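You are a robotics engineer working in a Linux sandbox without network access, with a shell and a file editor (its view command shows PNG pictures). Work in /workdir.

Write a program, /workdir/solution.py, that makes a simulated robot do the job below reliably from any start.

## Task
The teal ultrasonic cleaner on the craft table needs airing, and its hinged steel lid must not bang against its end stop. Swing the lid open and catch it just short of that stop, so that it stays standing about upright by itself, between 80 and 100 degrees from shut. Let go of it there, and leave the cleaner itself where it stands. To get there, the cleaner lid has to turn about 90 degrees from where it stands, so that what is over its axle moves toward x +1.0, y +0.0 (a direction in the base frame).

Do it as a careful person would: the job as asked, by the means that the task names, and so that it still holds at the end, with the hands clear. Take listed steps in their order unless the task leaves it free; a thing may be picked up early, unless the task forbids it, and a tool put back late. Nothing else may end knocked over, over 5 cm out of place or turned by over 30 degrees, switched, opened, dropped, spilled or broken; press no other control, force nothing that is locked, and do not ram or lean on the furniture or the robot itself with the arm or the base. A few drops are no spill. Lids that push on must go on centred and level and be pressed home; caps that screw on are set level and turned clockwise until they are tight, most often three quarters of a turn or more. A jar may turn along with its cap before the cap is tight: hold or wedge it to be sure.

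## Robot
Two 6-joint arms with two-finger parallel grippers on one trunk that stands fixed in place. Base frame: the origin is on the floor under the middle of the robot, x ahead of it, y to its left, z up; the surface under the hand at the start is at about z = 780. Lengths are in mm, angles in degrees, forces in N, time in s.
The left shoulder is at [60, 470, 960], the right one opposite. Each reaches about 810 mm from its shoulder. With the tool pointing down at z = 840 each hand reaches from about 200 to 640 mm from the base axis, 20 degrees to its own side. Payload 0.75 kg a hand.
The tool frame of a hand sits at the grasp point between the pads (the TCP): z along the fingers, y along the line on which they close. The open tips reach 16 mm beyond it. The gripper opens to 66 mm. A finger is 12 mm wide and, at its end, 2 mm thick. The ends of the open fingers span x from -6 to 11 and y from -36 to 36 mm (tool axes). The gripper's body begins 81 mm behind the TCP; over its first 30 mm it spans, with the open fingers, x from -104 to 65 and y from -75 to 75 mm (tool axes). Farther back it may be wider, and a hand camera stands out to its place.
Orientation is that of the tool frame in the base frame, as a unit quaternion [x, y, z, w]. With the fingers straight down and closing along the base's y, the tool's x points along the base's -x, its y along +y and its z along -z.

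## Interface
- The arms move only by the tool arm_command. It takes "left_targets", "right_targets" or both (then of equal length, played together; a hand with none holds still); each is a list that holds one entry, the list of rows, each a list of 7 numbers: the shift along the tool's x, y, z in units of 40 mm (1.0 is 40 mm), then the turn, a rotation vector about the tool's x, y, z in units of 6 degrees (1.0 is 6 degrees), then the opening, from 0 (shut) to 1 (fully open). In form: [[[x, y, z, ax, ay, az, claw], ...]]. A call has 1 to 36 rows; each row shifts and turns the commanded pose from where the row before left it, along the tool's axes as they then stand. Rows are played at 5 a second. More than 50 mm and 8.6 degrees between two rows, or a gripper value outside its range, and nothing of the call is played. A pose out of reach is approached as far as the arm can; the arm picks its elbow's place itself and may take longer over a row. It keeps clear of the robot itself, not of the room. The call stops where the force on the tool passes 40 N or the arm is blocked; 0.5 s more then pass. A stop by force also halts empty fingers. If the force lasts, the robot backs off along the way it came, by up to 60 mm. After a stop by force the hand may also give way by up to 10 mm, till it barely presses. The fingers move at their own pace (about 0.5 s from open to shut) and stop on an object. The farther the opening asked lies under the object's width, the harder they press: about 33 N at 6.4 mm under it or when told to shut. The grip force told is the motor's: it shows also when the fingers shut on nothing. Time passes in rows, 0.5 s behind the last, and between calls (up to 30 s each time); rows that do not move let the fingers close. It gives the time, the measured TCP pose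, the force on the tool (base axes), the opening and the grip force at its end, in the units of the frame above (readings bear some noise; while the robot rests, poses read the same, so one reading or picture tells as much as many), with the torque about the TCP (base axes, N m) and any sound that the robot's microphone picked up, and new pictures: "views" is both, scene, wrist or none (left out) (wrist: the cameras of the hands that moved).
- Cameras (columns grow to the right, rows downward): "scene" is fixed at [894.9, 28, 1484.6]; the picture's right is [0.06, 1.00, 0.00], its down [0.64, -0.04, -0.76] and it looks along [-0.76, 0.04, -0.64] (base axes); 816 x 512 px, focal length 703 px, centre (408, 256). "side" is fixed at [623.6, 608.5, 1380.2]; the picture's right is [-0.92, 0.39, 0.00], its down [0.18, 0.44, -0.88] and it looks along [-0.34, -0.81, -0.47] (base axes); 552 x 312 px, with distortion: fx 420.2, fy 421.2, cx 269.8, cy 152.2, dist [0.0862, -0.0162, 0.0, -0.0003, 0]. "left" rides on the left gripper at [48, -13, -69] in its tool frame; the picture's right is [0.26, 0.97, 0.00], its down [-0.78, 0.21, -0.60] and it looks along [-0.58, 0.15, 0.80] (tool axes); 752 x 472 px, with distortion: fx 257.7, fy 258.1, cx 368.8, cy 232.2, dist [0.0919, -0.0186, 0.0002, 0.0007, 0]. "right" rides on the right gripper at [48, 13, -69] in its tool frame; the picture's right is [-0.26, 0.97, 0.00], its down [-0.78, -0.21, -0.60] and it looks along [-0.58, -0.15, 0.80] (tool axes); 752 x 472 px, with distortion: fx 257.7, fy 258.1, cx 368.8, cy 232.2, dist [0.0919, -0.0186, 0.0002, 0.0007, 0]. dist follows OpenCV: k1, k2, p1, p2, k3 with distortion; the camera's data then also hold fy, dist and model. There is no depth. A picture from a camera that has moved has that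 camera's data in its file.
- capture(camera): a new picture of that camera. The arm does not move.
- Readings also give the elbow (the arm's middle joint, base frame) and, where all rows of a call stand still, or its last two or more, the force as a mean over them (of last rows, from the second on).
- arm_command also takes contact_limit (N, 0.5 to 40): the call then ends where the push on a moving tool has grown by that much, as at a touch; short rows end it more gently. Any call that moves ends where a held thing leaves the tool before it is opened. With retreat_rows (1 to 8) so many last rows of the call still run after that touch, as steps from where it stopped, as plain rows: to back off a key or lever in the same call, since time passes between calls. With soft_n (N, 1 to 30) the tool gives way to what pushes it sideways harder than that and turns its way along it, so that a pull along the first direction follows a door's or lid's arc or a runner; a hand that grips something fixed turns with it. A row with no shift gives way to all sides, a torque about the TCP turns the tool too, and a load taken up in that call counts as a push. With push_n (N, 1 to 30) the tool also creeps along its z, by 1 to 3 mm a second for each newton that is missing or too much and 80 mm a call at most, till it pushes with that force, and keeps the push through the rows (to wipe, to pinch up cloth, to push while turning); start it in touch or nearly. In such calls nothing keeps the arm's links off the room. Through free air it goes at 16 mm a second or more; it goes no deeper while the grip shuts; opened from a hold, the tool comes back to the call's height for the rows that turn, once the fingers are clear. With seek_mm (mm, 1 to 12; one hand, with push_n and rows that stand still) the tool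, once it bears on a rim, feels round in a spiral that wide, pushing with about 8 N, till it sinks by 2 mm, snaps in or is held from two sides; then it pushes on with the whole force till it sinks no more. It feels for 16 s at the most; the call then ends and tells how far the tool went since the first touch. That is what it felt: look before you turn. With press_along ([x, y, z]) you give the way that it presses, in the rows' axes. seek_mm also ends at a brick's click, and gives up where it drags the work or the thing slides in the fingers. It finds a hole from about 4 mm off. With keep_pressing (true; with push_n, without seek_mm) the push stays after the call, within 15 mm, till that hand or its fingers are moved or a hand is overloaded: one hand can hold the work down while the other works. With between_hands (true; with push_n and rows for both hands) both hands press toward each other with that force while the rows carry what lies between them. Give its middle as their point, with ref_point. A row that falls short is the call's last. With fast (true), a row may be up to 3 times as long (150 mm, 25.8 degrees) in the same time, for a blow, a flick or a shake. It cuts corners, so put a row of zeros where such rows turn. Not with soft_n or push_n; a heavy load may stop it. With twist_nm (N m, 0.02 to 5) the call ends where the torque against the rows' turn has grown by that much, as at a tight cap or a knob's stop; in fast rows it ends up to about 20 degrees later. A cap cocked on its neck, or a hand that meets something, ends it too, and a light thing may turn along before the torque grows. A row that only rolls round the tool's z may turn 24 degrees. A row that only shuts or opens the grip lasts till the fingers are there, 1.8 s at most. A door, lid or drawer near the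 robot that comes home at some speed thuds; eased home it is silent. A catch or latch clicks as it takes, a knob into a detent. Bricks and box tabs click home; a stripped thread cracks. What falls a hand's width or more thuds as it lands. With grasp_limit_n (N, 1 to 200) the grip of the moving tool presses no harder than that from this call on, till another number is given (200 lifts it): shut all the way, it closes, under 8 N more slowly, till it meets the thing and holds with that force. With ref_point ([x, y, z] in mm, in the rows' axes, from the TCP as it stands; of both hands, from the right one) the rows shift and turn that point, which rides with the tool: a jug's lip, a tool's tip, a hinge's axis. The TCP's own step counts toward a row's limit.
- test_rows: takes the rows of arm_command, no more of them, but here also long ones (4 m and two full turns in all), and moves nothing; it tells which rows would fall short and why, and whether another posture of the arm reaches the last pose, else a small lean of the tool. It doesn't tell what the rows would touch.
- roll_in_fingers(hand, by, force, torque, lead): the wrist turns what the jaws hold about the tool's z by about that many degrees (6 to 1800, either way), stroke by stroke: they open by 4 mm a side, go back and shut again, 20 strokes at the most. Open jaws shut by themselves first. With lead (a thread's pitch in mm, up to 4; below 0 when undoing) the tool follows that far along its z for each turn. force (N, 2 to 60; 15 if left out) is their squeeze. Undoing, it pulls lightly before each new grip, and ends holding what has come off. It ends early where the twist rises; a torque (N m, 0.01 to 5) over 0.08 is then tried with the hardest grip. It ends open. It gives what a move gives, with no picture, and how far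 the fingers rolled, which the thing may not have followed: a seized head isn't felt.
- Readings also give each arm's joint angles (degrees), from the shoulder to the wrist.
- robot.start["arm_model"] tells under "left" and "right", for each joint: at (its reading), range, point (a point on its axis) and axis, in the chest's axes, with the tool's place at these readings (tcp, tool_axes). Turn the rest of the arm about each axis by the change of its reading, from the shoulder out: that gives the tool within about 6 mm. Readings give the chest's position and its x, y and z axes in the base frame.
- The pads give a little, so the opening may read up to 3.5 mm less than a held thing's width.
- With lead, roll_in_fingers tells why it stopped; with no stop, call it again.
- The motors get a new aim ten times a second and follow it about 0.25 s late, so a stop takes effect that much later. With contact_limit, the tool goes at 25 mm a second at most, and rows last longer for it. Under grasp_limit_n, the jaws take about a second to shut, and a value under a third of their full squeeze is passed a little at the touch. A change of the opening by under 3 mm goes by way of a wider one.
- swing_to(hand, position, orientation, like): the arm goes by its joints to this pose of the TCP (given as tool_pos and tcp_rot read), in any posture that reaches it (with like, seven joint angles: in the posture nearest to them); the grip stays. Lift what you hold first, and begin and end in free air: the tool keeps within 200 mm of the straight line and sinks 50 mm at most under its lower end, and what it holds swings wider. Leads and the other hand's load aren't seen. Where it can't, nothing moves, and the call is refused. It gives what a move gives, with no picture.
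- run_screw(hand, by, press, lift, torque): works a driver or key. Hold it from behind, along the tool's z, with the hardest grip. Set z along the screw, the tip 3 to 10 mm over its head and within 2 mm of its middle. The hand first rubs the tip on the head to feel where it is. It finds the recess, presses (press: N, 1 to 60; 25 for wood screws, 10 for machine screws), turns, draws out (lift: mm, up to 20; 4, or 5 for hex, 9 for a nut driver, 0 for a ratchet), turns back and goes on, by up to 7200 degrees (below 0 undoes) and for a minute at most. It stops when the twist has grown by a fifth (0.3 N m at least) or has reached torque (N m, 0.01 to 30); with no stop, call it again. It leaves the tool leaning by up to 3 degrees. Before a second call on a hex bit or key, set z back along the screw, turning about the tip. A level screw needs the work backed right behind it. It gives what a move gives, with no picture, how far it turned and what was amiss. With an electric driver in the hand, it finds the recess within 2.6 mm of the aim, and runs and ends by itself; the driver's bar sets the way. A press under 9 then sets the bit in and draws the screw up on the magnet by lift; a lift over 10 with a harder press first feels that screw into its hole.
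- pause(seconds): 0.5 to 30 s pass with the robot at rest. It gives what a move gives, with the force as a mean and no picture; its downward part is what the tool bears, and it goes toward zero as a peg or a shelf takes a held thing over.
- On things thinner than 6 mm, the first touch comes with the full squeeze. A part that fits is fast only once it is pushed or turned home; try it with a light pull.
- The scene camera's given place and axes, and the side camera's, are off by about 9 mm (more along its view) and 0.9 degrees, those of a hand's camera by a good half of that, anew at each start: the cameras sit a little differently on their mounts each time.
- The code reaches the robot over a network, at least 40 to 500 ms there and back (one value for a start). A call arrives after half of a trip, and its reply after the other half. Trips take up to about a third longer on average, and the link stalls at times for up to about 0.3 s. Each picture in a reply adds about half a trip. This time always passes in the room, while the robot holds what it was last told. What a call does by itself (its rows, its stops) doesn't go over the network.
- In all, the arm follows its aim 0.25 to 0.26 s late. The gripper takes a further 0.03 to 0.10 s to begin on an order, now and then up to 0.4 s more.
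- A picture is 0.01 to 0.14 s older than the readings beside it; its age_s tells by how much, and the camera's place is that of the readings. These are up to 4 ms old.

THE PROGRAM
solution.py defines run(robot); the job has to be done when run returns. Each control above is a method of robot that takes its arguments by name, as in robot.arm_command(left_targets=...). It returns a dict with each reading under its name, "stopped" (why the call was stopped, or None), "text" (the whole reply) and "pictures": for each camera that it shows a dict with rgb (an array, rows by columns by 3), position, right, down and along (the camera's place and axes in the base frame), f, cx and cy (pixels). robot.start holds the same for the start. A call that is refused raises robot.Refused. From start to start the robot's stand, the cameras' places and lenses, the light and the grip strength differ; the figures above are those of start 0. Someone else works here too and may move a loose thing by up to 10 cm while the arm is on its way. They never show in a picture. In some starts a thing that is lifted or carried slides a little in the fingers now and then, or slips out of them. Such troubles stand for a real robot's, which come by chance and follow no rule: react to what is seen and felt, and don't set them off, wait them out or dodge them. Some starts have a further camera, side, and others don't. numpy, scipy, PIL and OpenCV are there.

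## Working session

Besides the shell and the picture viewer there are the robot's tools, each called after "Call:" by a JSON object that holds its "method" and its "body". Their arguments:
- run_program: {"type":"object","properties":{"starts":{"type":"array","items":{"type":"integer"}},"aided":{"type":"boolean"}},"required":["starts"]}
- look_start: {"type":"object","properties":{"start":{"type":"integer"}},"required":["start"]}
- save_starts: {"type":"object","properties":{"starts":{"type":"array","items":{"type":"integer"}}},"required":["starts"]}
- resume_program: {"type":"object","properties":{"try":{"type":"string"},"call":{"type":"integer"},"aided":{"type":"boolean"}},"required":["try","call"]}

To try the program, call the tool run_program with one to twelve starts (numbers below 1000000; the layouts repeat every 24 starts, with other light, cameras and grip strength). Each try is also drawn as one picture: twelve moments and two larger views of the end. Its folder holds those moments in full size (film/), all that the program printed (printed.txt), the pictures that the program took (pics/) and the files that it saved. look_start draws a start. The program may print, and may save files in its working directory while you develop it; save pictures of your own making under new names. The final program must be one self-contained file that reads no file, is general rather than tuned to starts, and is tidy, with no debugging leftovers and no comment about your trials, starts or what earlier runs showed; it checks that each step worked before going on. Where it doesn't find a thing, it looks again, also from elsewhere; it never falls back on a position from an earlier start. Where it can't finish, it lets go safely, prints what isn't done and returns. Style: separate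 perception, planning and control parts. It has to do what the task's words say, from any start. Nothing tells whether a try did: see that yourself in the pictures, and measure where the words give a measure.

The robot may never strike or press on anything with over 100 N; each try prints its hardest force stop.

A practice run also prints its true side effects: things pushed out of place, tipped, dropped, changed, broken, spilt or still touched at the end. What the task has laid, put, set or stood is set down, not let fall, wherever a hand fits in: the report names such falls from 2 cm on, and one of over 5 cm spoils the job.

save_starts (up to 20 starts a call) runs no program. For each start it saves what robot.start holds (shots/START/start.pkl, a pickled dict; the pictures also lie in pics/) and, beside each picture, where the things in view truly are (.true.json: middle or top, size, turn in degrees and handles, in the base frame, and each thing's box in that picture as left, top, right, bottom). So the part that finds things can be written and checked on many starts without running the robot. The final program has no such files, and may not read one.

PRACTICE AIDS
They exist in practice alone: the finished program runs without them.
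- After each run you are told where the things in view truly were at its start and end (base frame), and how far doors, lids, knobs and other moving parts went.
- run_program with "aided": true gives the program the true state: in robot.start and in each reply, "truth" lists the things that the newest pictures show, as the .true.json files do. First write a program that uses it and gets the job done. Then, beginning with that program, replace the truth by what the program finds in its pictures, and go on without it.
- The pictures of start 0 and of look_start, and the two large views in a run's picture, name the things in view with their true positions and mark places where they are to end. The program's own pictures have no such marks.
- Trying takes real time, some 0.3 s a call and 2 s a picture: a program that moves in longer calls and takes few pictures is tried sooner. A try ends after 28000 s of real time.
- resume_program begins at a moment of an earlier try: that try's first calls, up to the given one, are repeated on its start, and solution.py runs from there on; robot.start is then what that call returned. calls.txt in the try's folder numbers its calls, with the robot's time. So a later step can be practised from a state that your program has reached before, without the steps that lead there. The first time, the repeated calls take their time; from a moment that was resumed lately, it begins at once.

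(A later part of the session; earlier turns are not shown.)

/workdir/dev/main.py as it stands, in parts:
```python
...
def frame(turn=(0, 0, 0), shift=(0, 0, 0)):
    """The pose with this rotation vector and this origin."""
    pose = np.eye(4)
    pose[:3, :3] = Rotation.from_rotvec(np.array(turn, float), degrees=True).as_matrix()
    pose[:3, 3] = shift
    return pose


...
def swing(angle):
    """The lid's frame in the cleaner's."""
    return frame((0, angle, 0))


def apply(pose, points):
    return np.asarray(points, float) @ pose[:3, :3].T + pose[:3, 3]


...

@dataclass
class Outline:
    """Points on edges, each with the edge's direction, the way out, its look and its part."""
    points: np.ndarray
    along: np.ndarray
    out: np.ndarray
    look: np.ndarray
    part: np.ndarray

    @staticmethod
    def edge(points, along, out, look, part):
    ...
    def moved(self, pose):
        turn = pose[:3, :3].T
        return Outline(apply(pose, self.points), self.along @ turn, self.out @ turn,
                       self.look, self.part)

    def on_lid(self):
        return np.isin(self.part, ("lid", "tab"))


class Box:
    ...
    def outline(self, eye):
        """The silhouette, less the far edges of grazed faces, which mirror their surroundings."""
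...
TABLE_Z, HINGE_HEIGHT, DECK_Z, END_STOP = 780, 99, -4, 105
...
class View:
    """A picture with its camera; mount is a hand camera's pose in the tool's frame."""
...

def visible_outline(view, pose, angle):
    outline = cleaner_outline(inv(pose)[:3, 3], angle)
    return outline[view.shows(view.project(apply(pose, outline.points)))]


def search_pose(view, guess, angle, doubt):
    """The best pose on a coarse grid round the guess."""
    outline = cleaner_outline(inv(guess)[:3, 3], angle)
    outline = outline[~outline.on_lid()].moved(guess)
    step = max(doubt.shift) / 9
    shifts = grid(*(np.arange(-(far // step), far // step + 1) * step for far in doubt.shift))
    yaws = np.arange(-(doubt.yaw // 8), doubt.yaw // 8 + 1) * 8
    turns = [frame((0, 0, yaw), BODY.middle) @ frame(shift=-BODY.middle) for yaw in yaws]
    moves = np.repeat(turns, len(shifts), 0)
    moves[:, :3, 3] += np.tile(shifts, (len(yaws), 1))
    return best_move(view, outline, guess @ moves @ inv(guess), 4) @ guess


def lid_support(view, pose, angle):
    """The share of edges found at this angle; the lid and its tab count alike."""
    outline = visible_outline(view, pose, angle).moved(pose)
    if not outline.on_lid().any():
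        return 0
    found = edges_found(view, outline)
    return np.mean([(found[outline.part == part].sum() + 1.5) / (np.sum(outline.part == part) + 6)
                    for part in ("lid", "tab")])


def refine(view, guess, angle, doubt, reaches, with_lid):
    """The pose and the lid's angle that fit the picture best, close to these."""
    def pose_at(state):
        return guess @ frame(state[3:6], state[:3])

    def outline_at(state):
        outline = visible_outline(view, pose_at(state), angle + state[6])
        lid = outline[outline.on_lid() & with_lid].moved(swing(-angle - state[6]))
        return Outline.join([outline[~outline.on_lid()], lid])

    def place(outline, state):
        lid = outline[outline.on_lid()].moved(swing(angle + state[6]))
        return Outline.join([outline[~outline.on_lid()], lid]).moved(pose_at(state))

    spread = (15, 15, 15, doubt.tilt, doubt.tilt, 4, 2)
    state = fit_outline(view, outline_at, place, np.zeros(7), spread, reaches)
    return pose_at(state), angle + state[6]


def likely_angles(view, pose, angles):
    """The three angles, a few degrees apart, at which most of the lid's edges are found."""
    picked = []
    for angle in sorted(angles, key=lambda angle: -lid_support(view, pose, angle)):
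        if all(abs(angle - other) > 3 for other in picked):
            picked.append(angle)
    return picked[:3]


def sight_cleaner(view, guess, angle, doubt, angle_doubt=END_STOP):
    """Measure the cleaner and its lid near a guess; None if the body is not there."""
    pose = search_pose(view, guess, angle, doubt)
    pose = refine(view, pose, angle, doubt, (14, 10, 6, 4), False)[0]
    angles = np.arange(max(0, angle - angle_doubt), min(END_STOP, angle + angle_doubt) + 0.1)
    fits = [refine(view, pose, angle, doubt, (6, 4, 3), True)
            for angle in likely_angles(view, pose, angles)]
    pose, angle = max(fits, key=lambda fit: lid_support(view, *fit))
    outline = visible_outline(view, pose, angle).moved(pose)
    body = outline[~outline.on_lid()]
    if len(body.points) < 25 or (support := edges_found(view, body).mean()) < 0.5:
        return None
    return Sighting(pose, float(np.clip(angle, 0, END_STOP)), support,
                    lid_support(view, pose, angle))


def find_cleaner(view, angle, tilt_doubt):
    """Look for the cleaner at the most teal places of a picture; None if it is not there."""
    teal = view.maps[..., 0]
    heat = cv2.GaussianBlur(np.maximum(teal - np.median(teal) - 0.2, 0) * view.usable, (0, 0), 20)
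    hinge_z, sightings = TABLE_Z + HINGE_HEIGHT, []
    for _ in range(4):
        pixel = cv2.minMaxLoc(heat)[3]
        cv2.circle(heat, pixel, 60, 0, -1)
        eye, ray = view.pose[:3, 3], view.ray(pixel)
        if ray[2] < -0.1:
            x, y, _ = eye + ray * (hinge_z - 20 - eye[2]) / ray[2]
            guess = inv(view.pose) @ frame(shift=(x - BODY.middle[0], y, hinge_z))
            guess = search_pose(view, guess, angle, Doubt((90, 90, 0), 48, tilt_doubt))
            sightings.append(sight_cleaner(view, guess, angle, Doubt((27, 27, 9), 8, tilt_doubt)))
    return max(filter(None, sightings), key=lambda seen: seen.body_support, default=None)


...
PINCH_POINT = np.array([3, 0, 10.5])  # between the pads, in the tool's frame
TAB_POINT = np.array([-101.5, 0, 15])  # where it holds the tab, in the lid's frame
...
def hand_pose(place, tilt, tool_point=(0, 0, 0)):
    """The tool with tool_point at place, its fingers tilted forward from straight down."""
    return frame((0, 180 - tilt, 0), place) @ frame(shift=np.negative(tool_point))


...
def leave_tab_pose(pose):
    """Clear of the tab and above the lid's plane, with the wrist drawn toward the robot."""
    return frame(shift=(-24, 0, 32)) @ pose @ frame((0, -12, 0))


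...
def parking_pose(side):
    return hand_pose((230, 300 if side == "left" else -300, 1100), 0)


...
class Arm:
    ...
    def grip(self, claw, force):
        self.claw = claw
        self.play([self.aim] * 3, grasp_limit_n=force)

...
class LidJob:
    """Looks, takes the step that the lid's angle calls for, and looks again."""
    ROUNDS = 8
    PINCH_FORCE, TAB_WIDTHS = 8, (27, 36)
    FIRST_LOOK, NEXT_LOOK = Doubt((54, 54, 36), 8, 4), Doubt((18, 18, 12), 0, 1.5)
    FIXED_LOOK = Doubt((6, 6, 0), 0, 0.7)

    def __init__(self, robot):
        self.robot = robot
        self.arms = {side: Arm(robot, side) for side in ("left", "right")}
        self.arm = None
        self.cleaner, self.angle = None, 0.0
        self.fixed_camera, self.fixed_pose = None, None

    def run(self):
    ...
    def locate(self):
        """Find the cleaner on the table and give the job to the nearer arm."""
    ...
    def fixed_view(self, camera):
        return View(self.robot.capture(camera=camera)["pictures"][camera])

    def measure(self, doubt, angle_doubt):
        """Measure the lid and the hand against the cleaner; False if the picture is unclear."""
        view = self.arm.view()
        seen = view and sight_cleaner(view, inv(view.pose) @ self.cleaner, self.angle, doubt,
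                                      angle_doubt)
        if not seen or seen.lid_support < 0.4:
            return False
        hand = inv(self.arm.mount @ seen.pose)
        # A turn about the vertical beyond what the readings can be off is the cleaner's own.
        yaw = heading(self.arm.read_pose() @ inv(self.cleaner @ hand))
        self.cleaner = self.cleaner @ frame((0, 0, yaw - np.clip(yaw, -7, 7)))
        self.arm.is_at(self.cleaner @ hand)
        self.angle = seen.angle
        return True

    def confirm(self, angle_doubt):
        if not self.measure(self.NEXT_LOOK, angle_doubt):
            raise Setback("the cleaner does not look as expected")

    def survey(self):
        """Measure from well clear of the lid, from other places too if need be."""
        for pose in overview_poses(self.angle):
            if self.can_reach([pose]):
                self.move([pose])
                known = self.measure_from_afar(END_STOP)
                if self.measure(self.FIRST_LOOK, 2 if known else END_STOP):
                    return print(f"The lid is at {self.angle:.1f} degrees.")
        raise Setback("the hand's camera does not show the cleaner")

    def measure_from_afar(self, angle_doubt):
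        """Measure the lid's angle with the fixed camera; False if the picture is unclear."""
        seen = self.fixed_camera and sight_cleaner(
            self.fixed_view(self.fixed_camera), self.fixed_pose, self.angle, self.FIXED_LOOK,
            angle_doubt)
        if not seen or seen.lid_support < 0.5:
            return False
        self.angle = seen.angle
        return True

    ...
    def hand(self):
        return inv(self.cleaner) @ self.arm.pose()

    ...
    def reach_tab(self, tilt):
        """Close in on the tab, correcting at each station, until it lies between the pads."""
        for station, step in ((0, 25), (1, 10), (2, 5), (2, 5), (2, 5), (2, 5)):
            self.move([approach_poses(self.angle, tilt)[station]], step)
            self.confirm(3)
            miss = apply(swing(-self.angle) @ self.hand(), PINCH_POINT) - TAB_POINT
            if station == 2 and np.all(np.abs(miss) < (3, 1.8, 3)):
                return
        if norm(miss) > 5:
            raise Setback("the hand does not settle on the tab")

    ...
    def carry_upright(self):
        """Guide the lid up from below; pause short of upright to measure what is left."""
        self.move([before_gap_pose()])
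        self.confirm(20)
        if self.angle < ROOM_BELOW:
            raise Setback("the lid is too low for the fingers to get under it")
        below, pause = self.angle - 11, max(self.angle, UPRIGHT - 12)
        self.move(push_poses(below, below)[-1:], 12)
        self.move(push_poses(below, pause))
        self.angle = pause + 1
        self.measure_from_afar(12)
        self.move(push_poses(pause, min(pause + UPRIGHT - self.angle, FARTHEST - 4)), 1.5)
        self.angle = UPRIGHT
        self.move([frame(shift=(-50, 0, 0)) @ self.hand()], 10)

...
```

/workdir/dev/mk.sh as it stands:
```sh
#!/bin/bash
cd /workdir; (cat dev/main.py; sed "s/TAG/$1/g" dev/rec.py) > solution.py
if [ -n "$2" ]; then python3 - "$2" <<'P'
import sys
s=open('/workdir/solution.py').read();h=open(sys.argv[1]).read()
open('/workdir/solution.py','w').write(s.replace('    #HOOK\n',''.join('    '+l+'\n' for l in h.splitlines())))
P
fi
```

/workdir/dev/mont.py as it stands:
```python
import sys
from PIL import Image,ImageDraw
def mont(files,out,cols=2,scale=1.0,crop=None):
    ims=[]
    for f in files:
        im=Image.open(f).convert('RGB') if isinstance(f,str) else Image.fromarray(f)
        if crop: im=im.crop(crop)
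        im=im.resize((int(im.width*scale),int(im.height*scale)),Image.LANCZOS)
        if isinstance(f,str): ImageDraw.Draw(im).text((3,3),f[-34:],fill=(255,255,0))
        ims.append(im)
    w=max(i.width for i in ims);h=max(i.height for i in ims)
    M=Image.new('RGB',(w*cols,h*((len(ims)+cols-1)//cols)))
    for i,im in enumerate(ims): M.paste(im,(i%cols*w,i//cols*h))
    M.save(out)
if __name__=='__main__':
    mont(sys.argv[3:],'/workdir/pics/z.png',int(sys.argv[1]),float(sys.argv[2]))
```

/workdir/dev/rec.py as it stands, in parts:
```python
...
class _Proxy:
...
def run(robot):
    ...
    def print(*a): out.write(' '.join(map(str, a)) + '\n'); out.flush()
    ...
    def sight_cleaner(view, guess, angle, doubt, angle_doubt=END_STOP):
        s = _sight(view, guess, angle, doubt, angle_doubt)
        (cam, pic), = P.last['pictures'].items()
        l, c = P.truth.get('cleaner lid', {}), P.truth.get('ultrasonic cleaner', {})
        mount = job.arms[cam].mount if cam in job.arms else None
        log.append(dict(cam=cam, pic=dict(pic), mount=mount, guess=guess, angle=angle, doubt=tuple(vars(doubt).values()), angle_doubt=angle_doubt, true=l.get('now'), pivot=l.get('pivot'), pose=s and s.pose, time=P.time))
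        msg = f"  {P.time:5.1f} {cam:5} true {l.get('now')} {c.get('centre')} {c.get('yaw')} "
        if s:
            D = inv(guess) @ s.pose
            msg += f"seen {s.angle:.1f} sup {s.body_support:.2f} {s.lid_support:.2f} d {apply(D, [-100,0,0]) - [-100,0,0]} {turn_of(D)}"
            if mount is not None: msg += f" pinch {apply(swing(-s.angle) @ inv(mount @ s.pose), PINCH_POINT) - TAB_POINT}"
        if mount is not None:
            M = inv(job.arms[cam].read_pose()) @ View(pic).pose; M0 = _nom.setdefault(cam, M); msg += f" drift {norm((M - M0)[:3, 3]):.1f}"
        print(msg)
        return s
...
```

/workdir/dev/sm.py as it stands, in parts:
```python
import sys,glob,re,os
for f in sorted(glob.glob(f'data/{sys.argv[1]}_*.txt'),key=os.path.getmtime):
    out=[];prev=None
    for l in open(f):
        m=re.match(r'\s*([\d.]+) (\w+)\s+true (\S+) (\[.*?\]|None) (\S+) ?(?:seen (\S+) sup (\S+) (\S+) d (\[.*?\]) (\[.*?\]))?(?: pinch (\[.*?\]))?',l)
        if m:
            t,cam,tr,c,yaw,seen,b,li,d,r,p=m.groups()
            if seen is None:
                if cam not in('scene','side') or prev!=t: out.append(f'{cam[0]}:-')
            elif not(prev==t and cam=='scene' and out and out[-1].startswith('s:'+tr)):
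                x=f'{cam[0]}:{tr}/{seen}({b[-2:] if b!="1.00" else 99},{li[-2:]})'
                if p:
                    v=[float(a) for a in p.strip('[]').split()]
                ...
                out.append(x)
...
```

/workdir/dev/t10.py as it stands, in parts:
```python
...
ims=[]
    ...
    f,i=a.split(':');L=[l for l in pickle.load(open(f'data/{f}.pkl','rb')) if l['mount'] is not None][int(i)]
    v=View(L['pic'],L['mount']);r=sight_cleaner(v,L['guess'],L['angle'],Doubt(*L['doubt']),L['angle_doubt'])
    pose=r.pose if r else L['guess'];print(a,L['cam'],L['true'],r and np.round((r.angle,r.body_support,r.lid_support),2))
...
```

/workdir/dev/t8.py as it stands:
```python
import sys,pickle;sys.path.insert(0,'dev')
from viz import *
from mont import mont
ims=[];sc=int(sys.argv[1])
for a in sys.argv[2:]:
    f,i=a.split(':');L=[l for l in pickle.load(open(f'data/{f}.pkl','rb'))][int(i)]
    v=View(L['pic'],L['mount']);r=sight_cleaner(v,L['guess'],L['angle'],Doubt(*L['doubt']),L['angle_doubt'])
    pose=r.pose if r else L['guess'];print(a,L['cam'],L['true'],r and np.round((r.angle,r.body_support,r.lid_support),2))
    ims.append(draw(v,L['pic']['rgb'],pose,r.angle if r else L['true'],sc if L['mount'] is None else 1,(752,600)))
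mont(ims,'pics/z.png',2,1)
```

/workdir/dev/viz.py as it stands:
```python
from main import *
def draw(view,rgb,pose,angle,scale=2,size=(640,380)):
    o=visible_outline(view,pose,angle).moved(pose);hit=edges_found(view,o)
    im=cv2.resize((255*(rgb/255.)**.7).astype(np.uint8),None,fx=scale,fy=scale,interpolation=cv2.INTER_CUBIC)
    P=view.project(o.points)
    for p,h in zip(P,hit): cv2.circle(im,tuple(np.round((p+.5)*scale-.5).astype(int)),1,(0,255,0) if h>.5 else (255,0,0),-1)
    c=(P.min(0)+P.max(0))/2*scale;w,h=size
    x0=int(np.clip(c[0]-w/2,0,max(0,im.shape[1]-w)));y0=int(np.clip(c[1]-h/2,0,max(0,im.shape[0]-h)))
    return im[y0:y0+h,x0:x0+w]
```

View /workdir/pics/z.png

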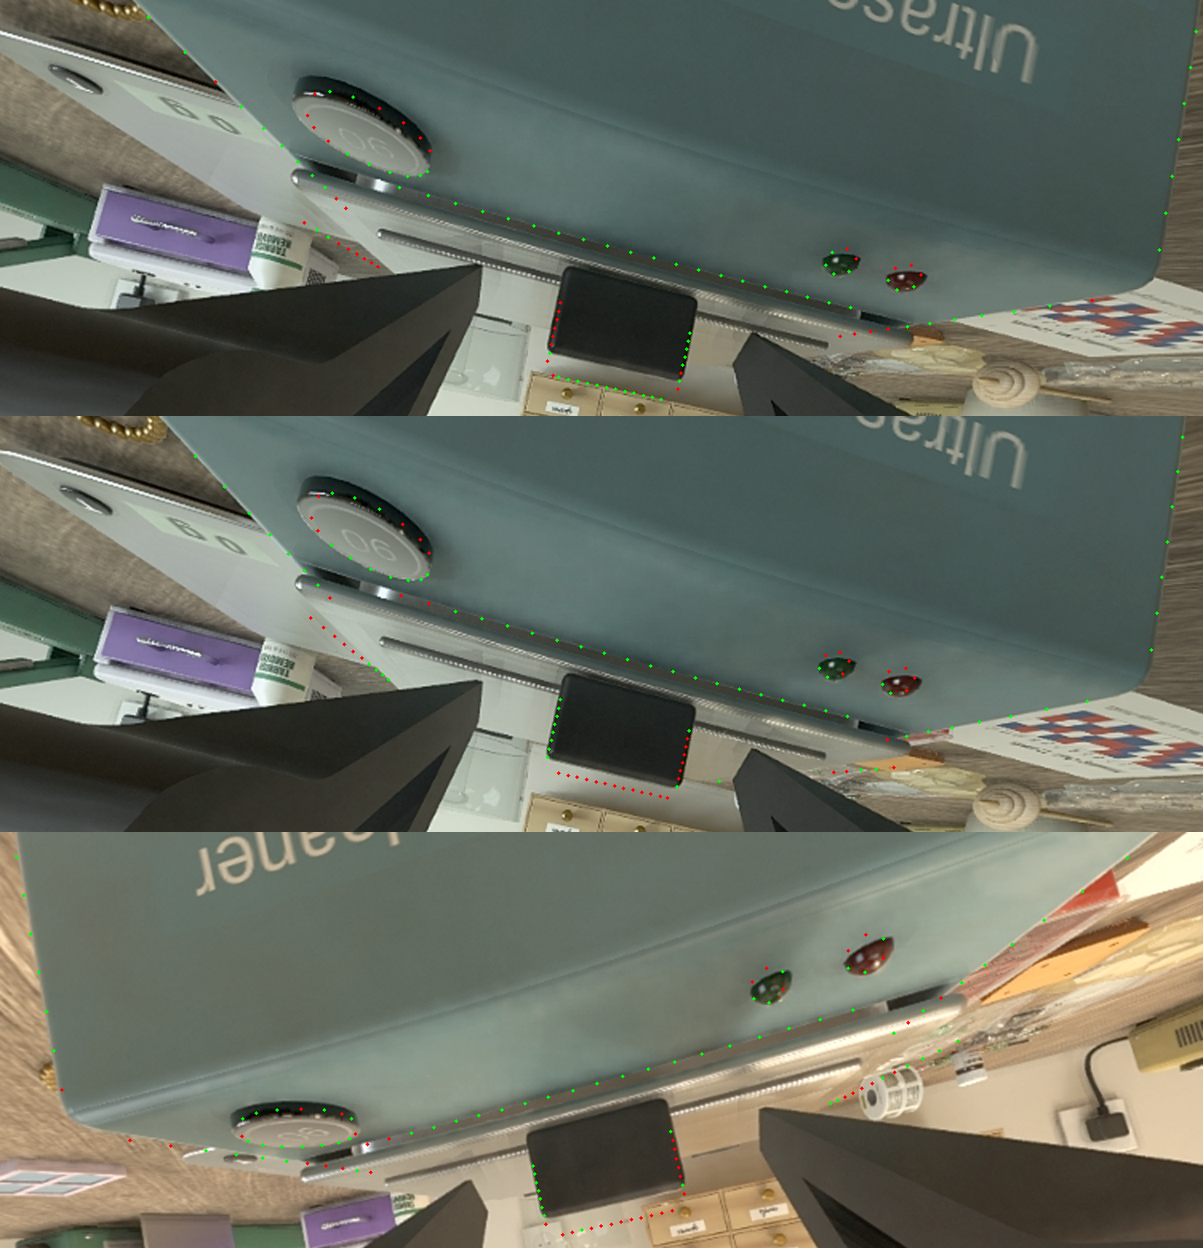

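```bash
cd /workdir && python3 - <<'P'
s=open('dev/main.py').read()
def rep(a,b,n=1):
    global s
    assert s.count(a)==n,(a,s.count(a))
    s=s.replace(a,b)
def span(a,b,new):
    global s
    i=s.index(a);j=s.index(b,i);s=s[:i]+new+s[j:]
span('@dataclass\nclass Doubt','def visible_outline','''@dataclass
class Doubt:
    """How far a guess of the cleaner's pose and of the lid's angle may be off."""
    shift: tuple
    yaw: float
    tilt: float
    angle: float


''')
rep('''    outline = outline[~outline.on_lid()].moved(guess)
    step''','''    outline = outline[~outline.on_lid() | (doubt.angle == 0)].moved(guess)
    step''')
rep("spread = (15, 15, 15, doubt.tilt, doubt.tilt, 4, 2)","spread = (15, 15, 15, doubt.tilt, doubt.tilt, 4, 2 if doubt.angle else 0.3)")
span('def likely_angles','    outline = visible_outline(view, pose, angle).moved(pose)\n    body','''def likely_angles(view, pose, guess, doubt):
    """The guess, and the angles near it at which most of the lid's edges are found."""
    angles = np.arange(max(0, guess - doubt.angle), min(END_STOP, guess + doubt.angle))
    picked = [guess]
    for angle in sorted(angles, key=lambda angle: -lid_support(view, pose, angle)):
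        if all(abs(angle - other) > 2 for other in picked):
            picked.append(angle)
    return picked[:4]


def sight_cleaner(view, guess, angle, doubt):
    """Measure the cleaner and its lid near a guess; None if the body is not there."""
    pose = search_pose(view, guess, angle, doubt)
    pose = refine(view, pose, angle, doubt, (14, 10, 6, 4), with_lid=doubt.angle == 0)[0]
    fits = [refine(view, pose, angle, doubt, (6, 4, 3), with_lid=True)
            for angle in likely_angles(view, pose, angle, doubt)]
    pose, angle = max(fits, key=lambda fit: lid_support(view, *fit))
''')
rep('''            guess = search_pose(view, guess, angle, Doubt((90, 90, 0), 48, tilt_doubt))
            sightings.append(sight_cleaner(view, guess, angle, Doubt((27, 27, 9), 8, tilt_doubt)))
''','''            guess = search_pose(view, guess, angle, wide)
            sightings.append(sight_cleaner(view, guess, angle, narrow))
''')
rep('''    hinge_z, sightings = TABLE_Z + HINGE_HEIGHT, []
''','''    wide = Doubt((90, 90, 0), 48, tilt_doubt, END_STOP)
    narrow = Doubt((27, 27, 9), 8, tilt_doubt, END_STOP)
    hinge_z, sightings = TABLE_Z + HINGE_HEIGHT, []
''')
rep('''    FIRST_LOOK, NEXT_LOOK = Doubt((54, 54, 36), 8, 4), Doubt((18, 18, 12), 0, 1.5)
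    FIXED_LOOK = Doubt((6, 6, 0), 0, 0.7)
''','')
span('    def measure(self','        if not seen or seen.lid_support < 0.4','''    def measure(self, doubt):
        """Measure the lid and the hand against the cleaner; False if the picture is unclear."""
        view = self.arm.view()
        seen = view and sight_cleaner(view, inv(view.pose) @ self.cleaner, self.angle, doubt)
''')
rep("self.measure(self.NEXT_LOOK, angle_doubt)","self.measure(Doubt((18, 18, 12), 0, 1.5, angle_doubt))")
rep("self.measure(self.FIRST_LOOK, 2 if known else END_STOP)","self.measure(Doubt((54, 54, 36), 8, 4, 2 if known else END_STOP))")
rep('''            self.fixed_view(self.fixed_camera), self.fixed_pose, self.angle, self.FIXED_LOOK,
            angle_doubt)''','''            self.fixed_view(self.fixed_camera), self.fixed_pose, self.angle,
            Doubt((6, 6, 0), 0, 0.7, angle_doubt))''')
rep("self.confirm(3)","self.confirm(angle_doubt=0)")
rep("self.confirm(20)","self.confirm(angle_doubt=20)")
rep("self.measure_from_afar(12)","self.measure_from_afar(angle_doubt=12)")
rep("self.measure_from_afar(END_STOP)","self.measure_from_afar(angle_doubt=END_STOP)")
open('dev/main.py','w').write(s)
s=open('dev/rec.py').read()
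rep("def sight_cleaner(view, guess, angle, doubt, angle_doubt=END_STOP):","def sight_cleaner(view, guess, angle, doubt):")
rep("_sight(view, guess, angle, doubt, angle_doubt)","_sight(view, guess, angle, doubt)")
rep("doubt=tuple(vars(doubt).values()), angle_doubt=angle_doubt","doubt=tuple(vars(doubt).values())[:3], angle_doubt=doubt.angle")
open('dev/rec.py','w').write(s)
P
sed -i "s/Doubt(\*L\['doubt'\]),L\['angle_doubt'\])/Doubt(*L['doubt'],0 if L['angle_doubt']==3 else L['angle_doubt']))/" dev/t8.py dev/t10.py
cat > dev/t11.py <<'P'
import sys,pickle,glob;sys.path.insert(0,'dev')
from main import *
np.set_printoptions(precision=1,suppress=True,linewidth=170)
for f in sorted(glob.glob(f'data/{sys.argv[1]}_*.pkl')):
    m=f[5:11]
    for L in pickle.load(open(f,'rb')):
        if L['mount'] is not None and L['angle_doubt'] in (0,3):
            v=View(L['pic'],L['mount']);r=sight_cleaner(v,L['guess'],max(L['true'],0)+.1,Doubt(*L['doubt'],0))
            if not r: m+=' None';continue
            p=apply(swing(-r.angle)@inv(L['mount']@r.pose),PINCH_POINT)-TAB_POINT
            m+=f" {r.angle:.1f}({r.body_support*100:.0f},{r.lid_support*100:.0f})"+(str(p.round(1).tolist()).replace(' ','') if norm(p)<12 else '')
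    print(m)
P
python3 dev/t11.py '[cd]'
```

```text
c_6725 0.0(95,65) 0.1(93,68) 0.2(87,74) 0.1(76,61)[1.8,-2.1,3.3] 0.1(73,57)[0.1,0.2,0.6] 90.0(98,68)
c_7833 0.1(97,63) 0.2(92,68) 0.2(88,75) 0.1(64,67)[2.2,-2.5,4.9] 0.1(67,63)[-0.8,0.6,0.4]
c_9057 0.1(95,76) 0.2(96,70) 0.1(81,75) 0.1(64,73)[0.8,-0.2,0.9] 90.9(95,70)
d_6910 0.1(95,69) 0.1(94,74) 0.1(76,65)[2.2,2.6,3.4] 0.2(78,58)[-1.0,-0.2,-4.4] 0.1(79,66)[1.5,-2.4,1.4] 0.2(81,64)[-0.9,-0.4,-3.4]
d_7439 0.2(95,70) 0.1(82,75) 0.1(63,74)[1.7,1.0,0.9] 0.1(95,71) 0.1(88,79) 0.2(66,73)[1.2,0.2,1.1]
d_8490 0.2(93,80) 0.1(93,75) 0.2(82,52)[0.2,0.5,2.5]
d_8666 0.1(97,71) 0.1(90,77) 0.1(69,78)[0.1,1.4,2.0]
d_8731 0.1(92,61) 0.2(91,75) 0.2(69,67)[0.6,0.0,-0.0]
d_9534 0.2(98,87) 0.2(84,78) 0.1(71,65)[1.1,-1.2,-1.6] 0.2(71,66)[0.3,3.4,-1.0] 0.2(75,68)[0.4,-0.4,0.4] 0.2(98,74) 0.2(88,76) 0.2(75,63)[0.1,-0.3,-0.2] 0.2(100,76) 0.2(85,76) 0.2(69,60)[-0.7,-0.7,-0.5] 0.2(98,73) 0.2(87,75) 0.2(69,65)[0.9,-0.9,0.1] 0.2(96,76) 0.2(81,77) 0.2(68,66)[0.6,-0.2,0.2] 0.2(96,74) 0.2(88,76) 0.2(66,71)[1.8,-0.0,2.5] 0.2(94,75) 0.2(88,76) 0.2(69,65)[1.3,2.0,-1.4] 0.2(75,68)[-0.9,-0.6,1.3]
```

```bash
cd /workdir && python3 - <<'P'
import pickle
keys={int(pickle.load(open(f'shots/{s}/start.pkl','rb'))['pictures']['scene']['position'][0]*10):s for s in range(40)}
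print(len(keys))
open('dev/hook1.py','w').write(f'''N = {keys!r}.get(key); print('HOOK start', N)
def once(name, after):
    orig = getattr(job, name); done = []
    def f(*a, **k):
        r = orig(*a, **k)
        if not done: done.append(1); after()
        return r
    setattr(job, name, f)
def slip(at):
    global lift_poses
    move = job.move; st = []
    def f(poses, step=25):
        if len(poses) == 15 and not st and job.arm.claw == 0:
            st.append(1); n = int(at / 36 * 15); move(poses[:n], step); job.arm.grip(1.0, 200)
            move([leave_tab_pose(job.hand())], 10); job.arm.grip(0.0, 8); return
        move(poses, step)
    job.move = f
def fake_move(d):
    def f(): job.cleaner = job.cleaner @ frame(shift=d); job.fixed_pose = job.fixed_pose @ frame(shift=d)
    return f
def shove(side, pts):
    job.locate(); job.survey(); a = job.arm; s = 1 if a.side == 'left' else -1
    a.grip(0.0, 20)
    job.move([hand_pose((x, s * y, z), 20) for x, y, z in pts[:2]])
    job.move([hand_pose((x, s * y, z), 20) for x, y, z in pts[2:]], 6)
    a.grip(1.0, 200); a.move([parking_pose(a.side)]); job.arm = None
if N in (10, 20): slip(12)
if N in (11, 21): slip(22)
if N == 12: once('survey', fake_move((30, 90, 0)))
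if N == 16: once('survey', fake_move((95, 0, 0)))
if N == 17: once('locate', fake_move((-60, -75, 0)))
if N == 18: once('lift_by_tab', fake_move((0, 60, 0)))
if N in (13, 19):
    fv = job.fixed_view
    def blind(camera):
        v = fv(camera); v.maps[:] = 0; return v
    job.fixed_view = blind
if N == 14: shove(0, [(-90, 115, 70), (-90, 115, -45), (-90, 20, -45), (-90, 50, -45), (-90, 50, 70)])
if N == 15: shove(0, [(-185, -15, 70), (-185, -15, -55), (-95, -15, -55), (-125, -15, -55), (-125, -15, 70)])
''')
P
dev/mk.sh e dev/hook1.py && python3 -c "import solution"
```

```text
38
```

Call:
{"method": "run_program", "body": {"starts": [10,11,12,13,14,15], "aided": true}}

```text
start 10: the program ran to its end; ended at 78 s after 49 calls; force stops 0; side effects: none; picture: runs/011_start10/film.png
truly, at the start (base frame, mm): cleaner lid middle [469.0, 0.0, 879.0], turned to -0.0 degrees (shut 0.0, open 105.0); cleaner start key middle [401.0, -50.0, 875.0], slid to -0.0 (shut 0.0, open 2.0); ultrasonic cleaner middle [456.0, 0.0, 827.0], turned -90.0 degrees; blue bead jar lid middle [300.0, -410.0, 837.0], turned -90.0 degrees; ultrasonic cleaner cord middle [567.0, -55.0, 800.0]; brass bead bangle middle [525.0, -230.0, 783.0], turned -90.0 degrees; blue bead jar middle [300.0, -410.0, 810.0], turned -90.0 degrees; bead dish middle [450.0, -370.0, 796.0], turned -90.0 degrees
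truly, at the end (base frame, mm): cleaner lid middle [526.0, 0.0, 935.0], turned to 90.5 degrees (shut 0.0, open 105.0); cleaner start key middle [401.0, -50.0, 875.0], slid to -0.0 (shut 0.0, open 2.0); ultrasonic cleaner middle [456.0, 0.0, 827.0], turned -90.0 degrees; ultrasonic cleaner cord middle [567.0, -55.0, 800.0]; brass bead bangle middle [525.0, -230.0, 783.0], turned -90.0 degrees; ultrasonic cleaner plug middle [650.0, -30.0, 801.0], turned -89.0 degrees; bead box lid middle [621.0, 173.0, 805.0], turned to -0.0 degrees (shut 0.0, open 170.0); red bead box middle [621.0, 170.0, 792.0], turned -91.0 degrees
truly, parts that move: cleaner lid turns from 0 (shut) to 105 (open) degrees: -0 at the start, -0 to 90.5 on the way, 90.5 at the end; cleaner start key slides from 0 (shut) to 2 (open) mm: -0 at the start, -0 to -0 on the way, -0 at the end; bead box lid turns from 0 (shut) to 170 (open) degrees: -0 at the start, -0 to -0 on the way, -0 at the end; bead scale tare button slides from 0 (shut) to 2 (open) mm: -0 at the start, -0 to -0 on the way, -0 at the end

start 11: the program ran to its end; ended at 83 s after 51 calls; force stops 0; side effects: none; picture: runs/011_start11/film.png
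truly, at the start (base frame, mm): cleaner lid middle [469.0, -50.0, 879.0], turned to -0.0 degrees (shut 0.0, open 105.0); cleaner start key middle [401.0, -100.0, 875.0], slid to -0.0 (shut 0.0, open 2.0); ultrasonic cleaner middle [456.0, -50.0, 827.0], turned -90.0 degrees; blue bead jar lid middle [300.0, -460.0, 837.0], turned -90.0 degrees; brass bead bangle middle [525.0, -280.0, 783.0], turned -90.0 degrees; bead dish middle [450.0, -420.0, 796.0], turned -90.0 degrees; blue bead jar middle [300.0, -460.0, 810.0], turned -90.0 degrees; ultrasonic cleaner cord middle [567.0, -105.0, 800.0]; bead scale tare button middle [604.0, -325.0, 799.0], slid to -0.0 (shut 0.0, open 2.0); red bead jar lid middle [320.0, -580.0, 837.0], turned -90.0 degrees; ultrasonic cleaner plug middle [650.0, -80.0, 801.0], turned -89.0 degrees; resin pendant mould middle [590.0, -460.0, 785.0], turned -82.0 degrees; red bead jar middle [320.0, -580.0, 810.0], turned -90.0 degrees
truly, at the end (base frame, mm): cleaner lid middle [526.0, -50.0, 935.0], turned to 90.3 degrees (shut 0.0, open 105.0); cleaner start key middle [401.0, -100.0, 875.0], slid to -0.0 (shut 0.0, open 2.0); ultrasonic cleaner middle [456.0, -50.0, 827.0], turned -90.0 degrees; ultrasonic cleaner cord middle [567.0, -105.0, 800.0]; ultrasonic cleaner plug middle [650.0, -80.0, 801.0], turned -89.0 degrees; brass bead bangle middle [525.0, -280.0, 783.0], turned -90.0 degrees; bead box lid middle [621.0, 123.0, 805.0], turned to -0.0 degrees (shut 0.0, open 170.0); red bead box middle [621.0, 120.0, 792.0], turned -91.0 degrees
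truly, parts that move: cleaner lid turns from 0 (shut) to 105 (open) degrees: -0 at the start, -0 to 90.3 on the way, 90.3 at the end; cleaner start key slides from 0 (shut) to 2 (open) mm: -0 at the start, -0 to -0 on the way, -0 at the end; bead scale tare button slides from 0 (shut) to 2 (open) mm: -0 at the start, -0 to -0 on the way, -0 at the end; bead box lid turns from 0 (shut) to 170 (open) degrees: -0 at the start, -0 to -0 on the way, -0 at the end

start 12: the program ran to its end; ended at 56 s after 37 calls; force stops 0; side effects: none; picture: runs/011_start12/film.png
truly, at the start (base frame, mm): cleaner lid middle [469.0, 0.0, 879.0], turned to -0.0 degrees (shut 0.0, open 105.0); cleaner start key middle [401.0, -50.0, 875.0], slid to -0.0 (shut 0.0, open 2.0); ultrasonic cleaner middle [456.0, 0.0, 827.0], turned -90.0 degrees; blue bead jar lid middle [300.0, -410.0, 837.0], turned -90.0 degrees; blue bead jar middle [300.0, -410.0, 810.0], turned -90.0 degrees; brass bead bangle middle [525.0, -230.0, 783.0], turned -90.0 degrees; ultrasonic cleaner cord middle [567.0, -55.0, 800.0]; bead dish middle [450.0, -370.0, 796.0], turned -90.0 degrees
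truly, at the end (base frame, mm): cleaner lid middle [526.0, 0.0, 935.0], turned to 90.2 degrees (shut 0.0, open 105.0); cleaner start key middle [401.0, -50.0, 875.0], slid to -0.0 (shut 0.0, open 2.0); ultrasonic cleaner middle [456.0, 0.0, 827.0], turned -90.0 degrees; blue bead jar lid middle [300.0, -410.0, 837.0], turned -90.0 degrees; blue bead jar middle [300.0, -410.0, 810.0], turned -90.0 degrees; red bead jar lid middle [320.0, -530.0, 837.0], turned -90.0 degrees; ultrasonic cleaner cord middle [567.0, -55.0, 800.0]; red bead jar middle [320.0, -530.0, 810.0], turned -90.0 degrees; bead dish middle [450.0, -370.0, 796.0], turned -90.0 degrees; brass bead bangle middle [525.0, -230.0, 783.0], turned -90.0 degrees; ultrasonic cleaner plug middle [650.0, -30.0, 801.0], turned -89.0 degrees; bead box lid middle [621.0, 173.0, 805.0], turned to -0.0 degrees (shut 0.0, open 170.0); red bead box middle [621.0, 170.0, 792.0], turned -91.0 degrees
truly, parts that move: cleaner lid turns from 0 (shut) to 105 (open) degrees: -0 at the start, -0 to 90.2 on the way, 90.2 at the end; cleaner start key slides from 0 (shut) to 2 (open) mm: -0 at the start, -0 to -0 on the way, -0 at the end; bead box lid turns from 0 (shut) to 170 (open) degrees: -0 at the start, -0 to -0 on the way, -0 at the end; bead scale tare button slides from 0 (shut) to 2 (open) mm: -0 at the start, -0 to -0 on the way, -0 at the end

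start 13: the program ran to its end; ended at 91 s after 40 calls; force stops 0; side effects: none; picture: runs/011_start13/film.png
truly, at the start (base frame, mm): cleaner lid middle [469.0, -50.0, 879.0], turned to -0.0 degrees (shut 0.0, open 105.0); cleaner start key middle [401.0, -100.0, 875.0], slid to -0.0 (shut 0.0, open 2.0); ultrasonic cleaner middle [456.0, -50.0, 827.0], turned -90.0 degrees; ultrasonic cleaner cord middle [567.0, -105.0, 800.0]; blue bead jar lid middle [300.0, -460.0, 837.0], turned -90.0 degrees; brass bead bangle middle [525.0, -280.0, 783.0], turned -90.0 degrees; blue bead jar middle [300.0, -460.0, 810.0], turned -90.0 degrees; bead box lid middle [621.0, 123.0, 805.0], turned to -0.0 degrees (shut 0.0, open 170.0)
truly, at the end (base frame, mm): cleaner lid middle [528.0, -50.0, 935.0], turned to 92.6 degrees (shut 0.0, open 105.0); cleaner start key middle [401.0, -100.0, 875.0], slid to -0.0 (shut 0.0, open 2.0); ultrasonic cleaner middle [456.0, -50.0, 827.0], turned -90.0 degrees; ultrasonic cleaner cord middle [567.0, -105.0, 800.0]; ultrasonic cleaner plug middle [650.0, -80.0, 801.0], turned -89.0 degrees; bead box lid middle [621.0, 123.0, 805.0], turned to -0.0 degrees (shut 0.0, open 170.0); brass bead bangle middle [525.0, -280.0, 783.0], turned -90.0 degrees; red bead box middle [621.0, 120.0, 792.0], turned -91.0 degrees
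truly, parts that move: cleaner lid turns from 0 (shut) to 105 (open) degrees: -0 at the start, -0 to 92.6 on the way, 92.6 at the end; cleaner start key slides from 0 (shut) to 2 (open) mm: -0 at the start, -0 to -0 on the way, -0 at the end; bead box lid turns from 0 (shut) to 170 (open) degrees: -0 at the start, -0 to -0 on the way, -0 at the end; bead scale tare button slides from 0 (shut) to 2 (open) mm: -0 at the start, -0 to -0 on the way, -0 at the end

start 14: the program ran to its end; ended at 77 s after 42 calls; force stops 0; side effects: cleaner was pushed out of place; picture: runs/011_start14/film.png
truly, at the start (base frame, mm): cleaner lid middle [469.0, 0.0, 879.0], turned to -0.0 degrees (shut 0.0, open 105.0); cleaner start key middle [401.0, -50.0, 875.0], slid to -0.0 (shut 0.0, open 2.0); ultrasonic cleaner middle [456.0, 0.0, 827.0], turned -90.0 degrees; blue bead jar lid middle [300.0, -410.0, 837.0], turned -90.0 degrees; ultrasonic cleaner cord middle [567.0, -55.0, 800.0]; brass bead bangle middle [525.0, -230.0, 783.0], turned -90.0 degrees; blue bead jar middle [300.0, -410.0, 810.0], turned -90.0 degrees; bead dish middle [450.0, -370.0, 796.0], turned -90.0 degrees
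truly, at the end (base frame, mm): cleaner lid middle [535.0, -56.0, 935.0], turned to 92.0 degrees (shut 0.0, open 105.0); cleaner start key middle [419.0, -127.0, 875.0], slid to -0.0 (shut 0.0, open 2.0); ultrasonic cleaner middle [464.0, -68.0, 827.0], turned -80.0 degrees; ultrasonic cleaner cord middle [588.0, -94.0, 801.0]; brass bead bangle middle [525.0, -230.0, 783.0], turned -90.0 degrees; ultrasonic cleaner plug middle [650.0, -32.0, 801.0], turned -60.0 degrees; blue bead jar lid middle [300.0, -410.0, 837.0], turned -90.0 degrees; bead dish middle [450.0, -370.0, 796.0], turned -90.0 degrees; bead scale tare button middle [604.0, -275.0, 799.0], slid to -0.0 (shut 0.0, open 2.0); blue bead jar middle [300.0, -410.0, 810.0], turned -90.0 degrees
truly, parts that move: cleaner lid turns from 0 (shut) to 105 (open) degrees: -0 at the start, -0 to 92 on the way, 92 at the end; cleaner start key slides from 0 (shut) to 2 (open) mm: -0 at the start, -0 to -0 on the way, -0 at the end; bead box lid turns from 0 (shut) to 170 (open) degrees: -0 at the start, -0 to -0 on the way, -0 at the end; bead scale tare button slides from 0 (shut) to 2 (open) mm: -0 at the start, -0 to -0 on the way, -0 at the end

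start 15: the program ran to its end; ended at 83 s after 46 calls; force stops 0; side effects: none; picture: runs/011_start15/film.png
truly, at the start (base frame, mm): cleaner lid middle [469.0, -50.0, 879.0], turned to -0.0 degrees (shut 0.0, open 105.0); cleaner start key middle [401.0, -100.0, 875.0], slid to -0.0 (shut 0.0, open 2.0); ultrasonic cleaner middle [456.0, -50.0, 827.0], turned -90.0 degrees; blue bead jar lid middle [300.0, -460.0, 837.0], turned -90.0 degrees; brass bead bangle middle [525.0, -280.0, 783.0], turned -90.0 degrees; blue bead jar middle [300.0, -460.0, 810.0], turned -90.0 degrees; ultrasonic cleaner cord middle [567.0, -105.0, 800.0]; bead dish middle [450.0, -420.0, 796.0], turned -90.0 degrees; bead scale tare button middle [604.0, -325.0, 799.0], slid to -0.0 (shut 0.0, open 2.0); bead box lid middle [621.0, 123.0, 805.0], turned to -0.0 degrees (shut 0.0, open 170.0)
truly, at the end (base frame, mm): cleaner lid middle [569.0, -49.0, 935.0], turned to 93.3 degrees (shut 0.0, open 105.0); cleaner start key middle [440.0, -96.0, 875.0], slid to -0.0 (shut 0.0, open 2.0); ultrasonic cleaner middle [496.0, -47.0, 827.0], turned -92.0 degrees; ultrasonic cleaner cord middle [604.0, -104.0, 800.0]; brass bead bangle middle [525.0, -280.0, 783.0], turned -90.0 degrees; ultrasonic cleaner plug middle [684.0, -75.0, 801.0], turned -84.0 degrees; bead box lid middle [621.0, 123.0, 805.0], turned to -0.0 degrees (shut 0.0, open 170.0); red bead box middle [621.0, 120.0, 792.0], turned -91.0 degrees; bead scale tare button middle [604.0, -325.0, 799.0], slid to -0.0 (shut 0.0, open 2.0); measuring jug middle [760.0, -128.0, 852.0], turned -180.0 degrees
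truly, parts that move: cleaner lid turns from 0 (shut) to 105 (open) degrees: -0 at the start, -0 to 93.3 on the way, 93.3 at the end; cleaner start key slides from 0 (shut) to 2 (open) mm: -0 at the start, -0 to -0 on the way, -0 at the end; bead scale tare button slides from 0 (shut) to 2 (open) mm: -0 at the start, -0 to -0 on the way, -0 at the end; bead box lid turns from 0 (shut) to 170 (open) degrees: -0 at the start, -0 to -0 on the way, -0 at the end
```

```bash
cd /workdir && python3 dev/sm.py e
```

```text
e_7516 <HOOK start 12> s:0/0.1(99,89) s:0/0.0(99,89) l:0/0.0(98,69) l:- <Setback: the cleaner does not look as expected.> G66.1 =0[456,0,827.0]-90.0 s:0/0.3(99,89) s:0/0.1(99,89) l:0/0.0(97,71) l:0/0.2(96,84) l:0/0.2(89,76) l:0/0.2(66,65)[1.5,0.8,2.3] G32.1 =0.0[456,0,827.0]-90.0 G66.0 =37.2[456,0,827.0]-90.0 l:37.2/37.2(86,81) s:80.2/80.5(90,82) s:90.2/90.3(96,81) s:90.2/90.6(99,80) l:90.2/90.0(86,63) <Done: the lid stands by itself at 90.0 degrees.> 

e_8539 <HOOK start 14> s:0/0.4(99,72) s:0/0.0(99,69) l:0/0.0(95,66) G0.0 =0[456,0,827.0]-90.0 G66.0 =0[465,-68,827.0]-80.0 s:0/0.3(99,66) s:0/0.0(99,66) r:0/0.0(91,69) r:0/0.1(96,67) r:0/0.1(88,75) r:0/0.1(69,74)[0.6,0.4,0.2] G31.6 =0[465,-68,827.0]-81.0 G66.0 =35.0[464,-68,827.0]-80.0 r:35.0/35.3(85,79) s:80.0/78.3(80,83) s:92.0/91.0(91,82) s:92.0/91.1(99,84) r:92.0/91.5(85,76) <Done: the lid stands by itself at 91.5 degrees.> 

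e_9020 <HOOK start 10> s:0/0.0(99,90) s:0/0.0(99,90) r:0/0.0(89,67) r:0/0.1(86,62) r:0/0.1(92,75) r:0/0.1(76,64)[1.1,-0.7,0.5] G32.1 =0[456,0,827.0]-90.0 G66.0 =8.4[456,0,827.0]-90.0 G0.0 =8.4[456,0,827.0]-90.0 <Setback: the tab slipped out of the fingers.> G65.7 =8.4[456,0,827.0]-90.0 s:8.4/6.3(98,75) s:8.4/6.4(98,78) r:8.4/8.3(91,73) r:8.4/8.2(67,49) r:8.4/8.5(87,72) r:8.4/8.4(62,53)[-2.8,1.5,-1.1] G32.1 =8.2[456,0,827.0]-90.0 G65.6 =34.3[456,0,827.0]-90.0 r:33.0/32.9(89,76) s:78.7/79.0(74,76) s:90.5/91.2(91,64) s:90.5/91.3(98,63) r:90.5/90.9(86,79) <Done: the lid stands by itself at 90.9 degrees.> 

e_9115 <HOOK start 15> s:0/1.0(99,90) s:0/0.2(99,88) r:0/0.0(93,68) G0.1 =0[456,-50,827.0]-90.0 G65.6 =0[497,-47,827.0]-92.0 s:0/0.4(99,86) s:0/0.2(99,86) r:0/0.0(98,66) r:0/0.1(87,65) r:0/0.2(87,76) r:0/0.2(71,81)[1.7,3.7,0.8] r:0/0.2(66,70)[-1.7,-0.4,-4.4] r:0/0.3(76,77)[0.9,-1.3,1.3] G31.9 =0.4[496,-47,827.0]-92.0 G65.4 =32.6[496,-47,827.0]-92.0 r:32.6/32.7(90,82) s:77.4/76.6(68,76) s:93.3/91.5(90,56) s:93.3/91.4(97,57) r:93.3/92.7(88,80) <Done: the lid stands by itself at 92.7 degrees.> 

e_7731 <HOOK start 11> s:0/0.0(99,65) s:0/0.6(99,66) r:0/0.0(98,66) r:0/0.1(95,63) r:0/0.1(92,77) r:0/0.1(81,65)[0.1,-0.2,0.7] G32.1 =0[456,-50,827.0]-90.0 G65.8 =18.4[456,-50,827.0]-90.0 G0.0 =18.4[456,-50,827.0]-90.0 <Setback: the tab slipped out of the fingers.> G65.9 =18.4[456,-50,827.0]-90.0 s:18.4/17.9(98,83) s:18.4/17.9(98,83) r:18.4/18.7(98,67) r:18.4/18.9(91,65) r:18.4/19.0(91,58) r:18.4/18.8(78,56)[1.9,1.2,1.7] G31.7 =18.1[456,-50,828.0]-90.0 G65.7 =34.8[456,-50,827.0]-90.0 r:34.8/34.8(93,74) s:81.0/80.7(94,74) s:90.3/90.3(97,78) s:90.3/90.4(99,77) r:90.3/89.9(83,75) <Done: the lid stands by itself at 89.9 degrees.> 

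e_7469 <HOOK start 13> s:- s:- l:0/0.1(99,74) l:0/0.1(99,74) l:0/0.1(99,74) l:0/0.1(99,74) r:0/0.1(88,77) r:0/0.1(88,67) r:0/0.1(82,78) r:0/0.1(64,72)[-0.1,1.1,-0.5] G31.8 =0[456,-50,827.0]-90.0 G65.8 =34.1[456,-50,827.0]-90.0 r:33.8/33.8(92,82) s:- s:- l:92.6/88.2(99,42) l:92.6/88.2(99,42) l:92.6/88.2(99,42) l:92.6/37.8(52,52) r:92.6/92.8(81,78) <Done: the lid stands by itself at 92.8 degrees.> 
```

```bash
cd /workdir && dev/mk.sh f dev/hook1.py && rm -f data/[ab]_*.pkl && df -h . | tail -1
```

```text
/dev/vda        252G  2.3G   79G   3% /
```

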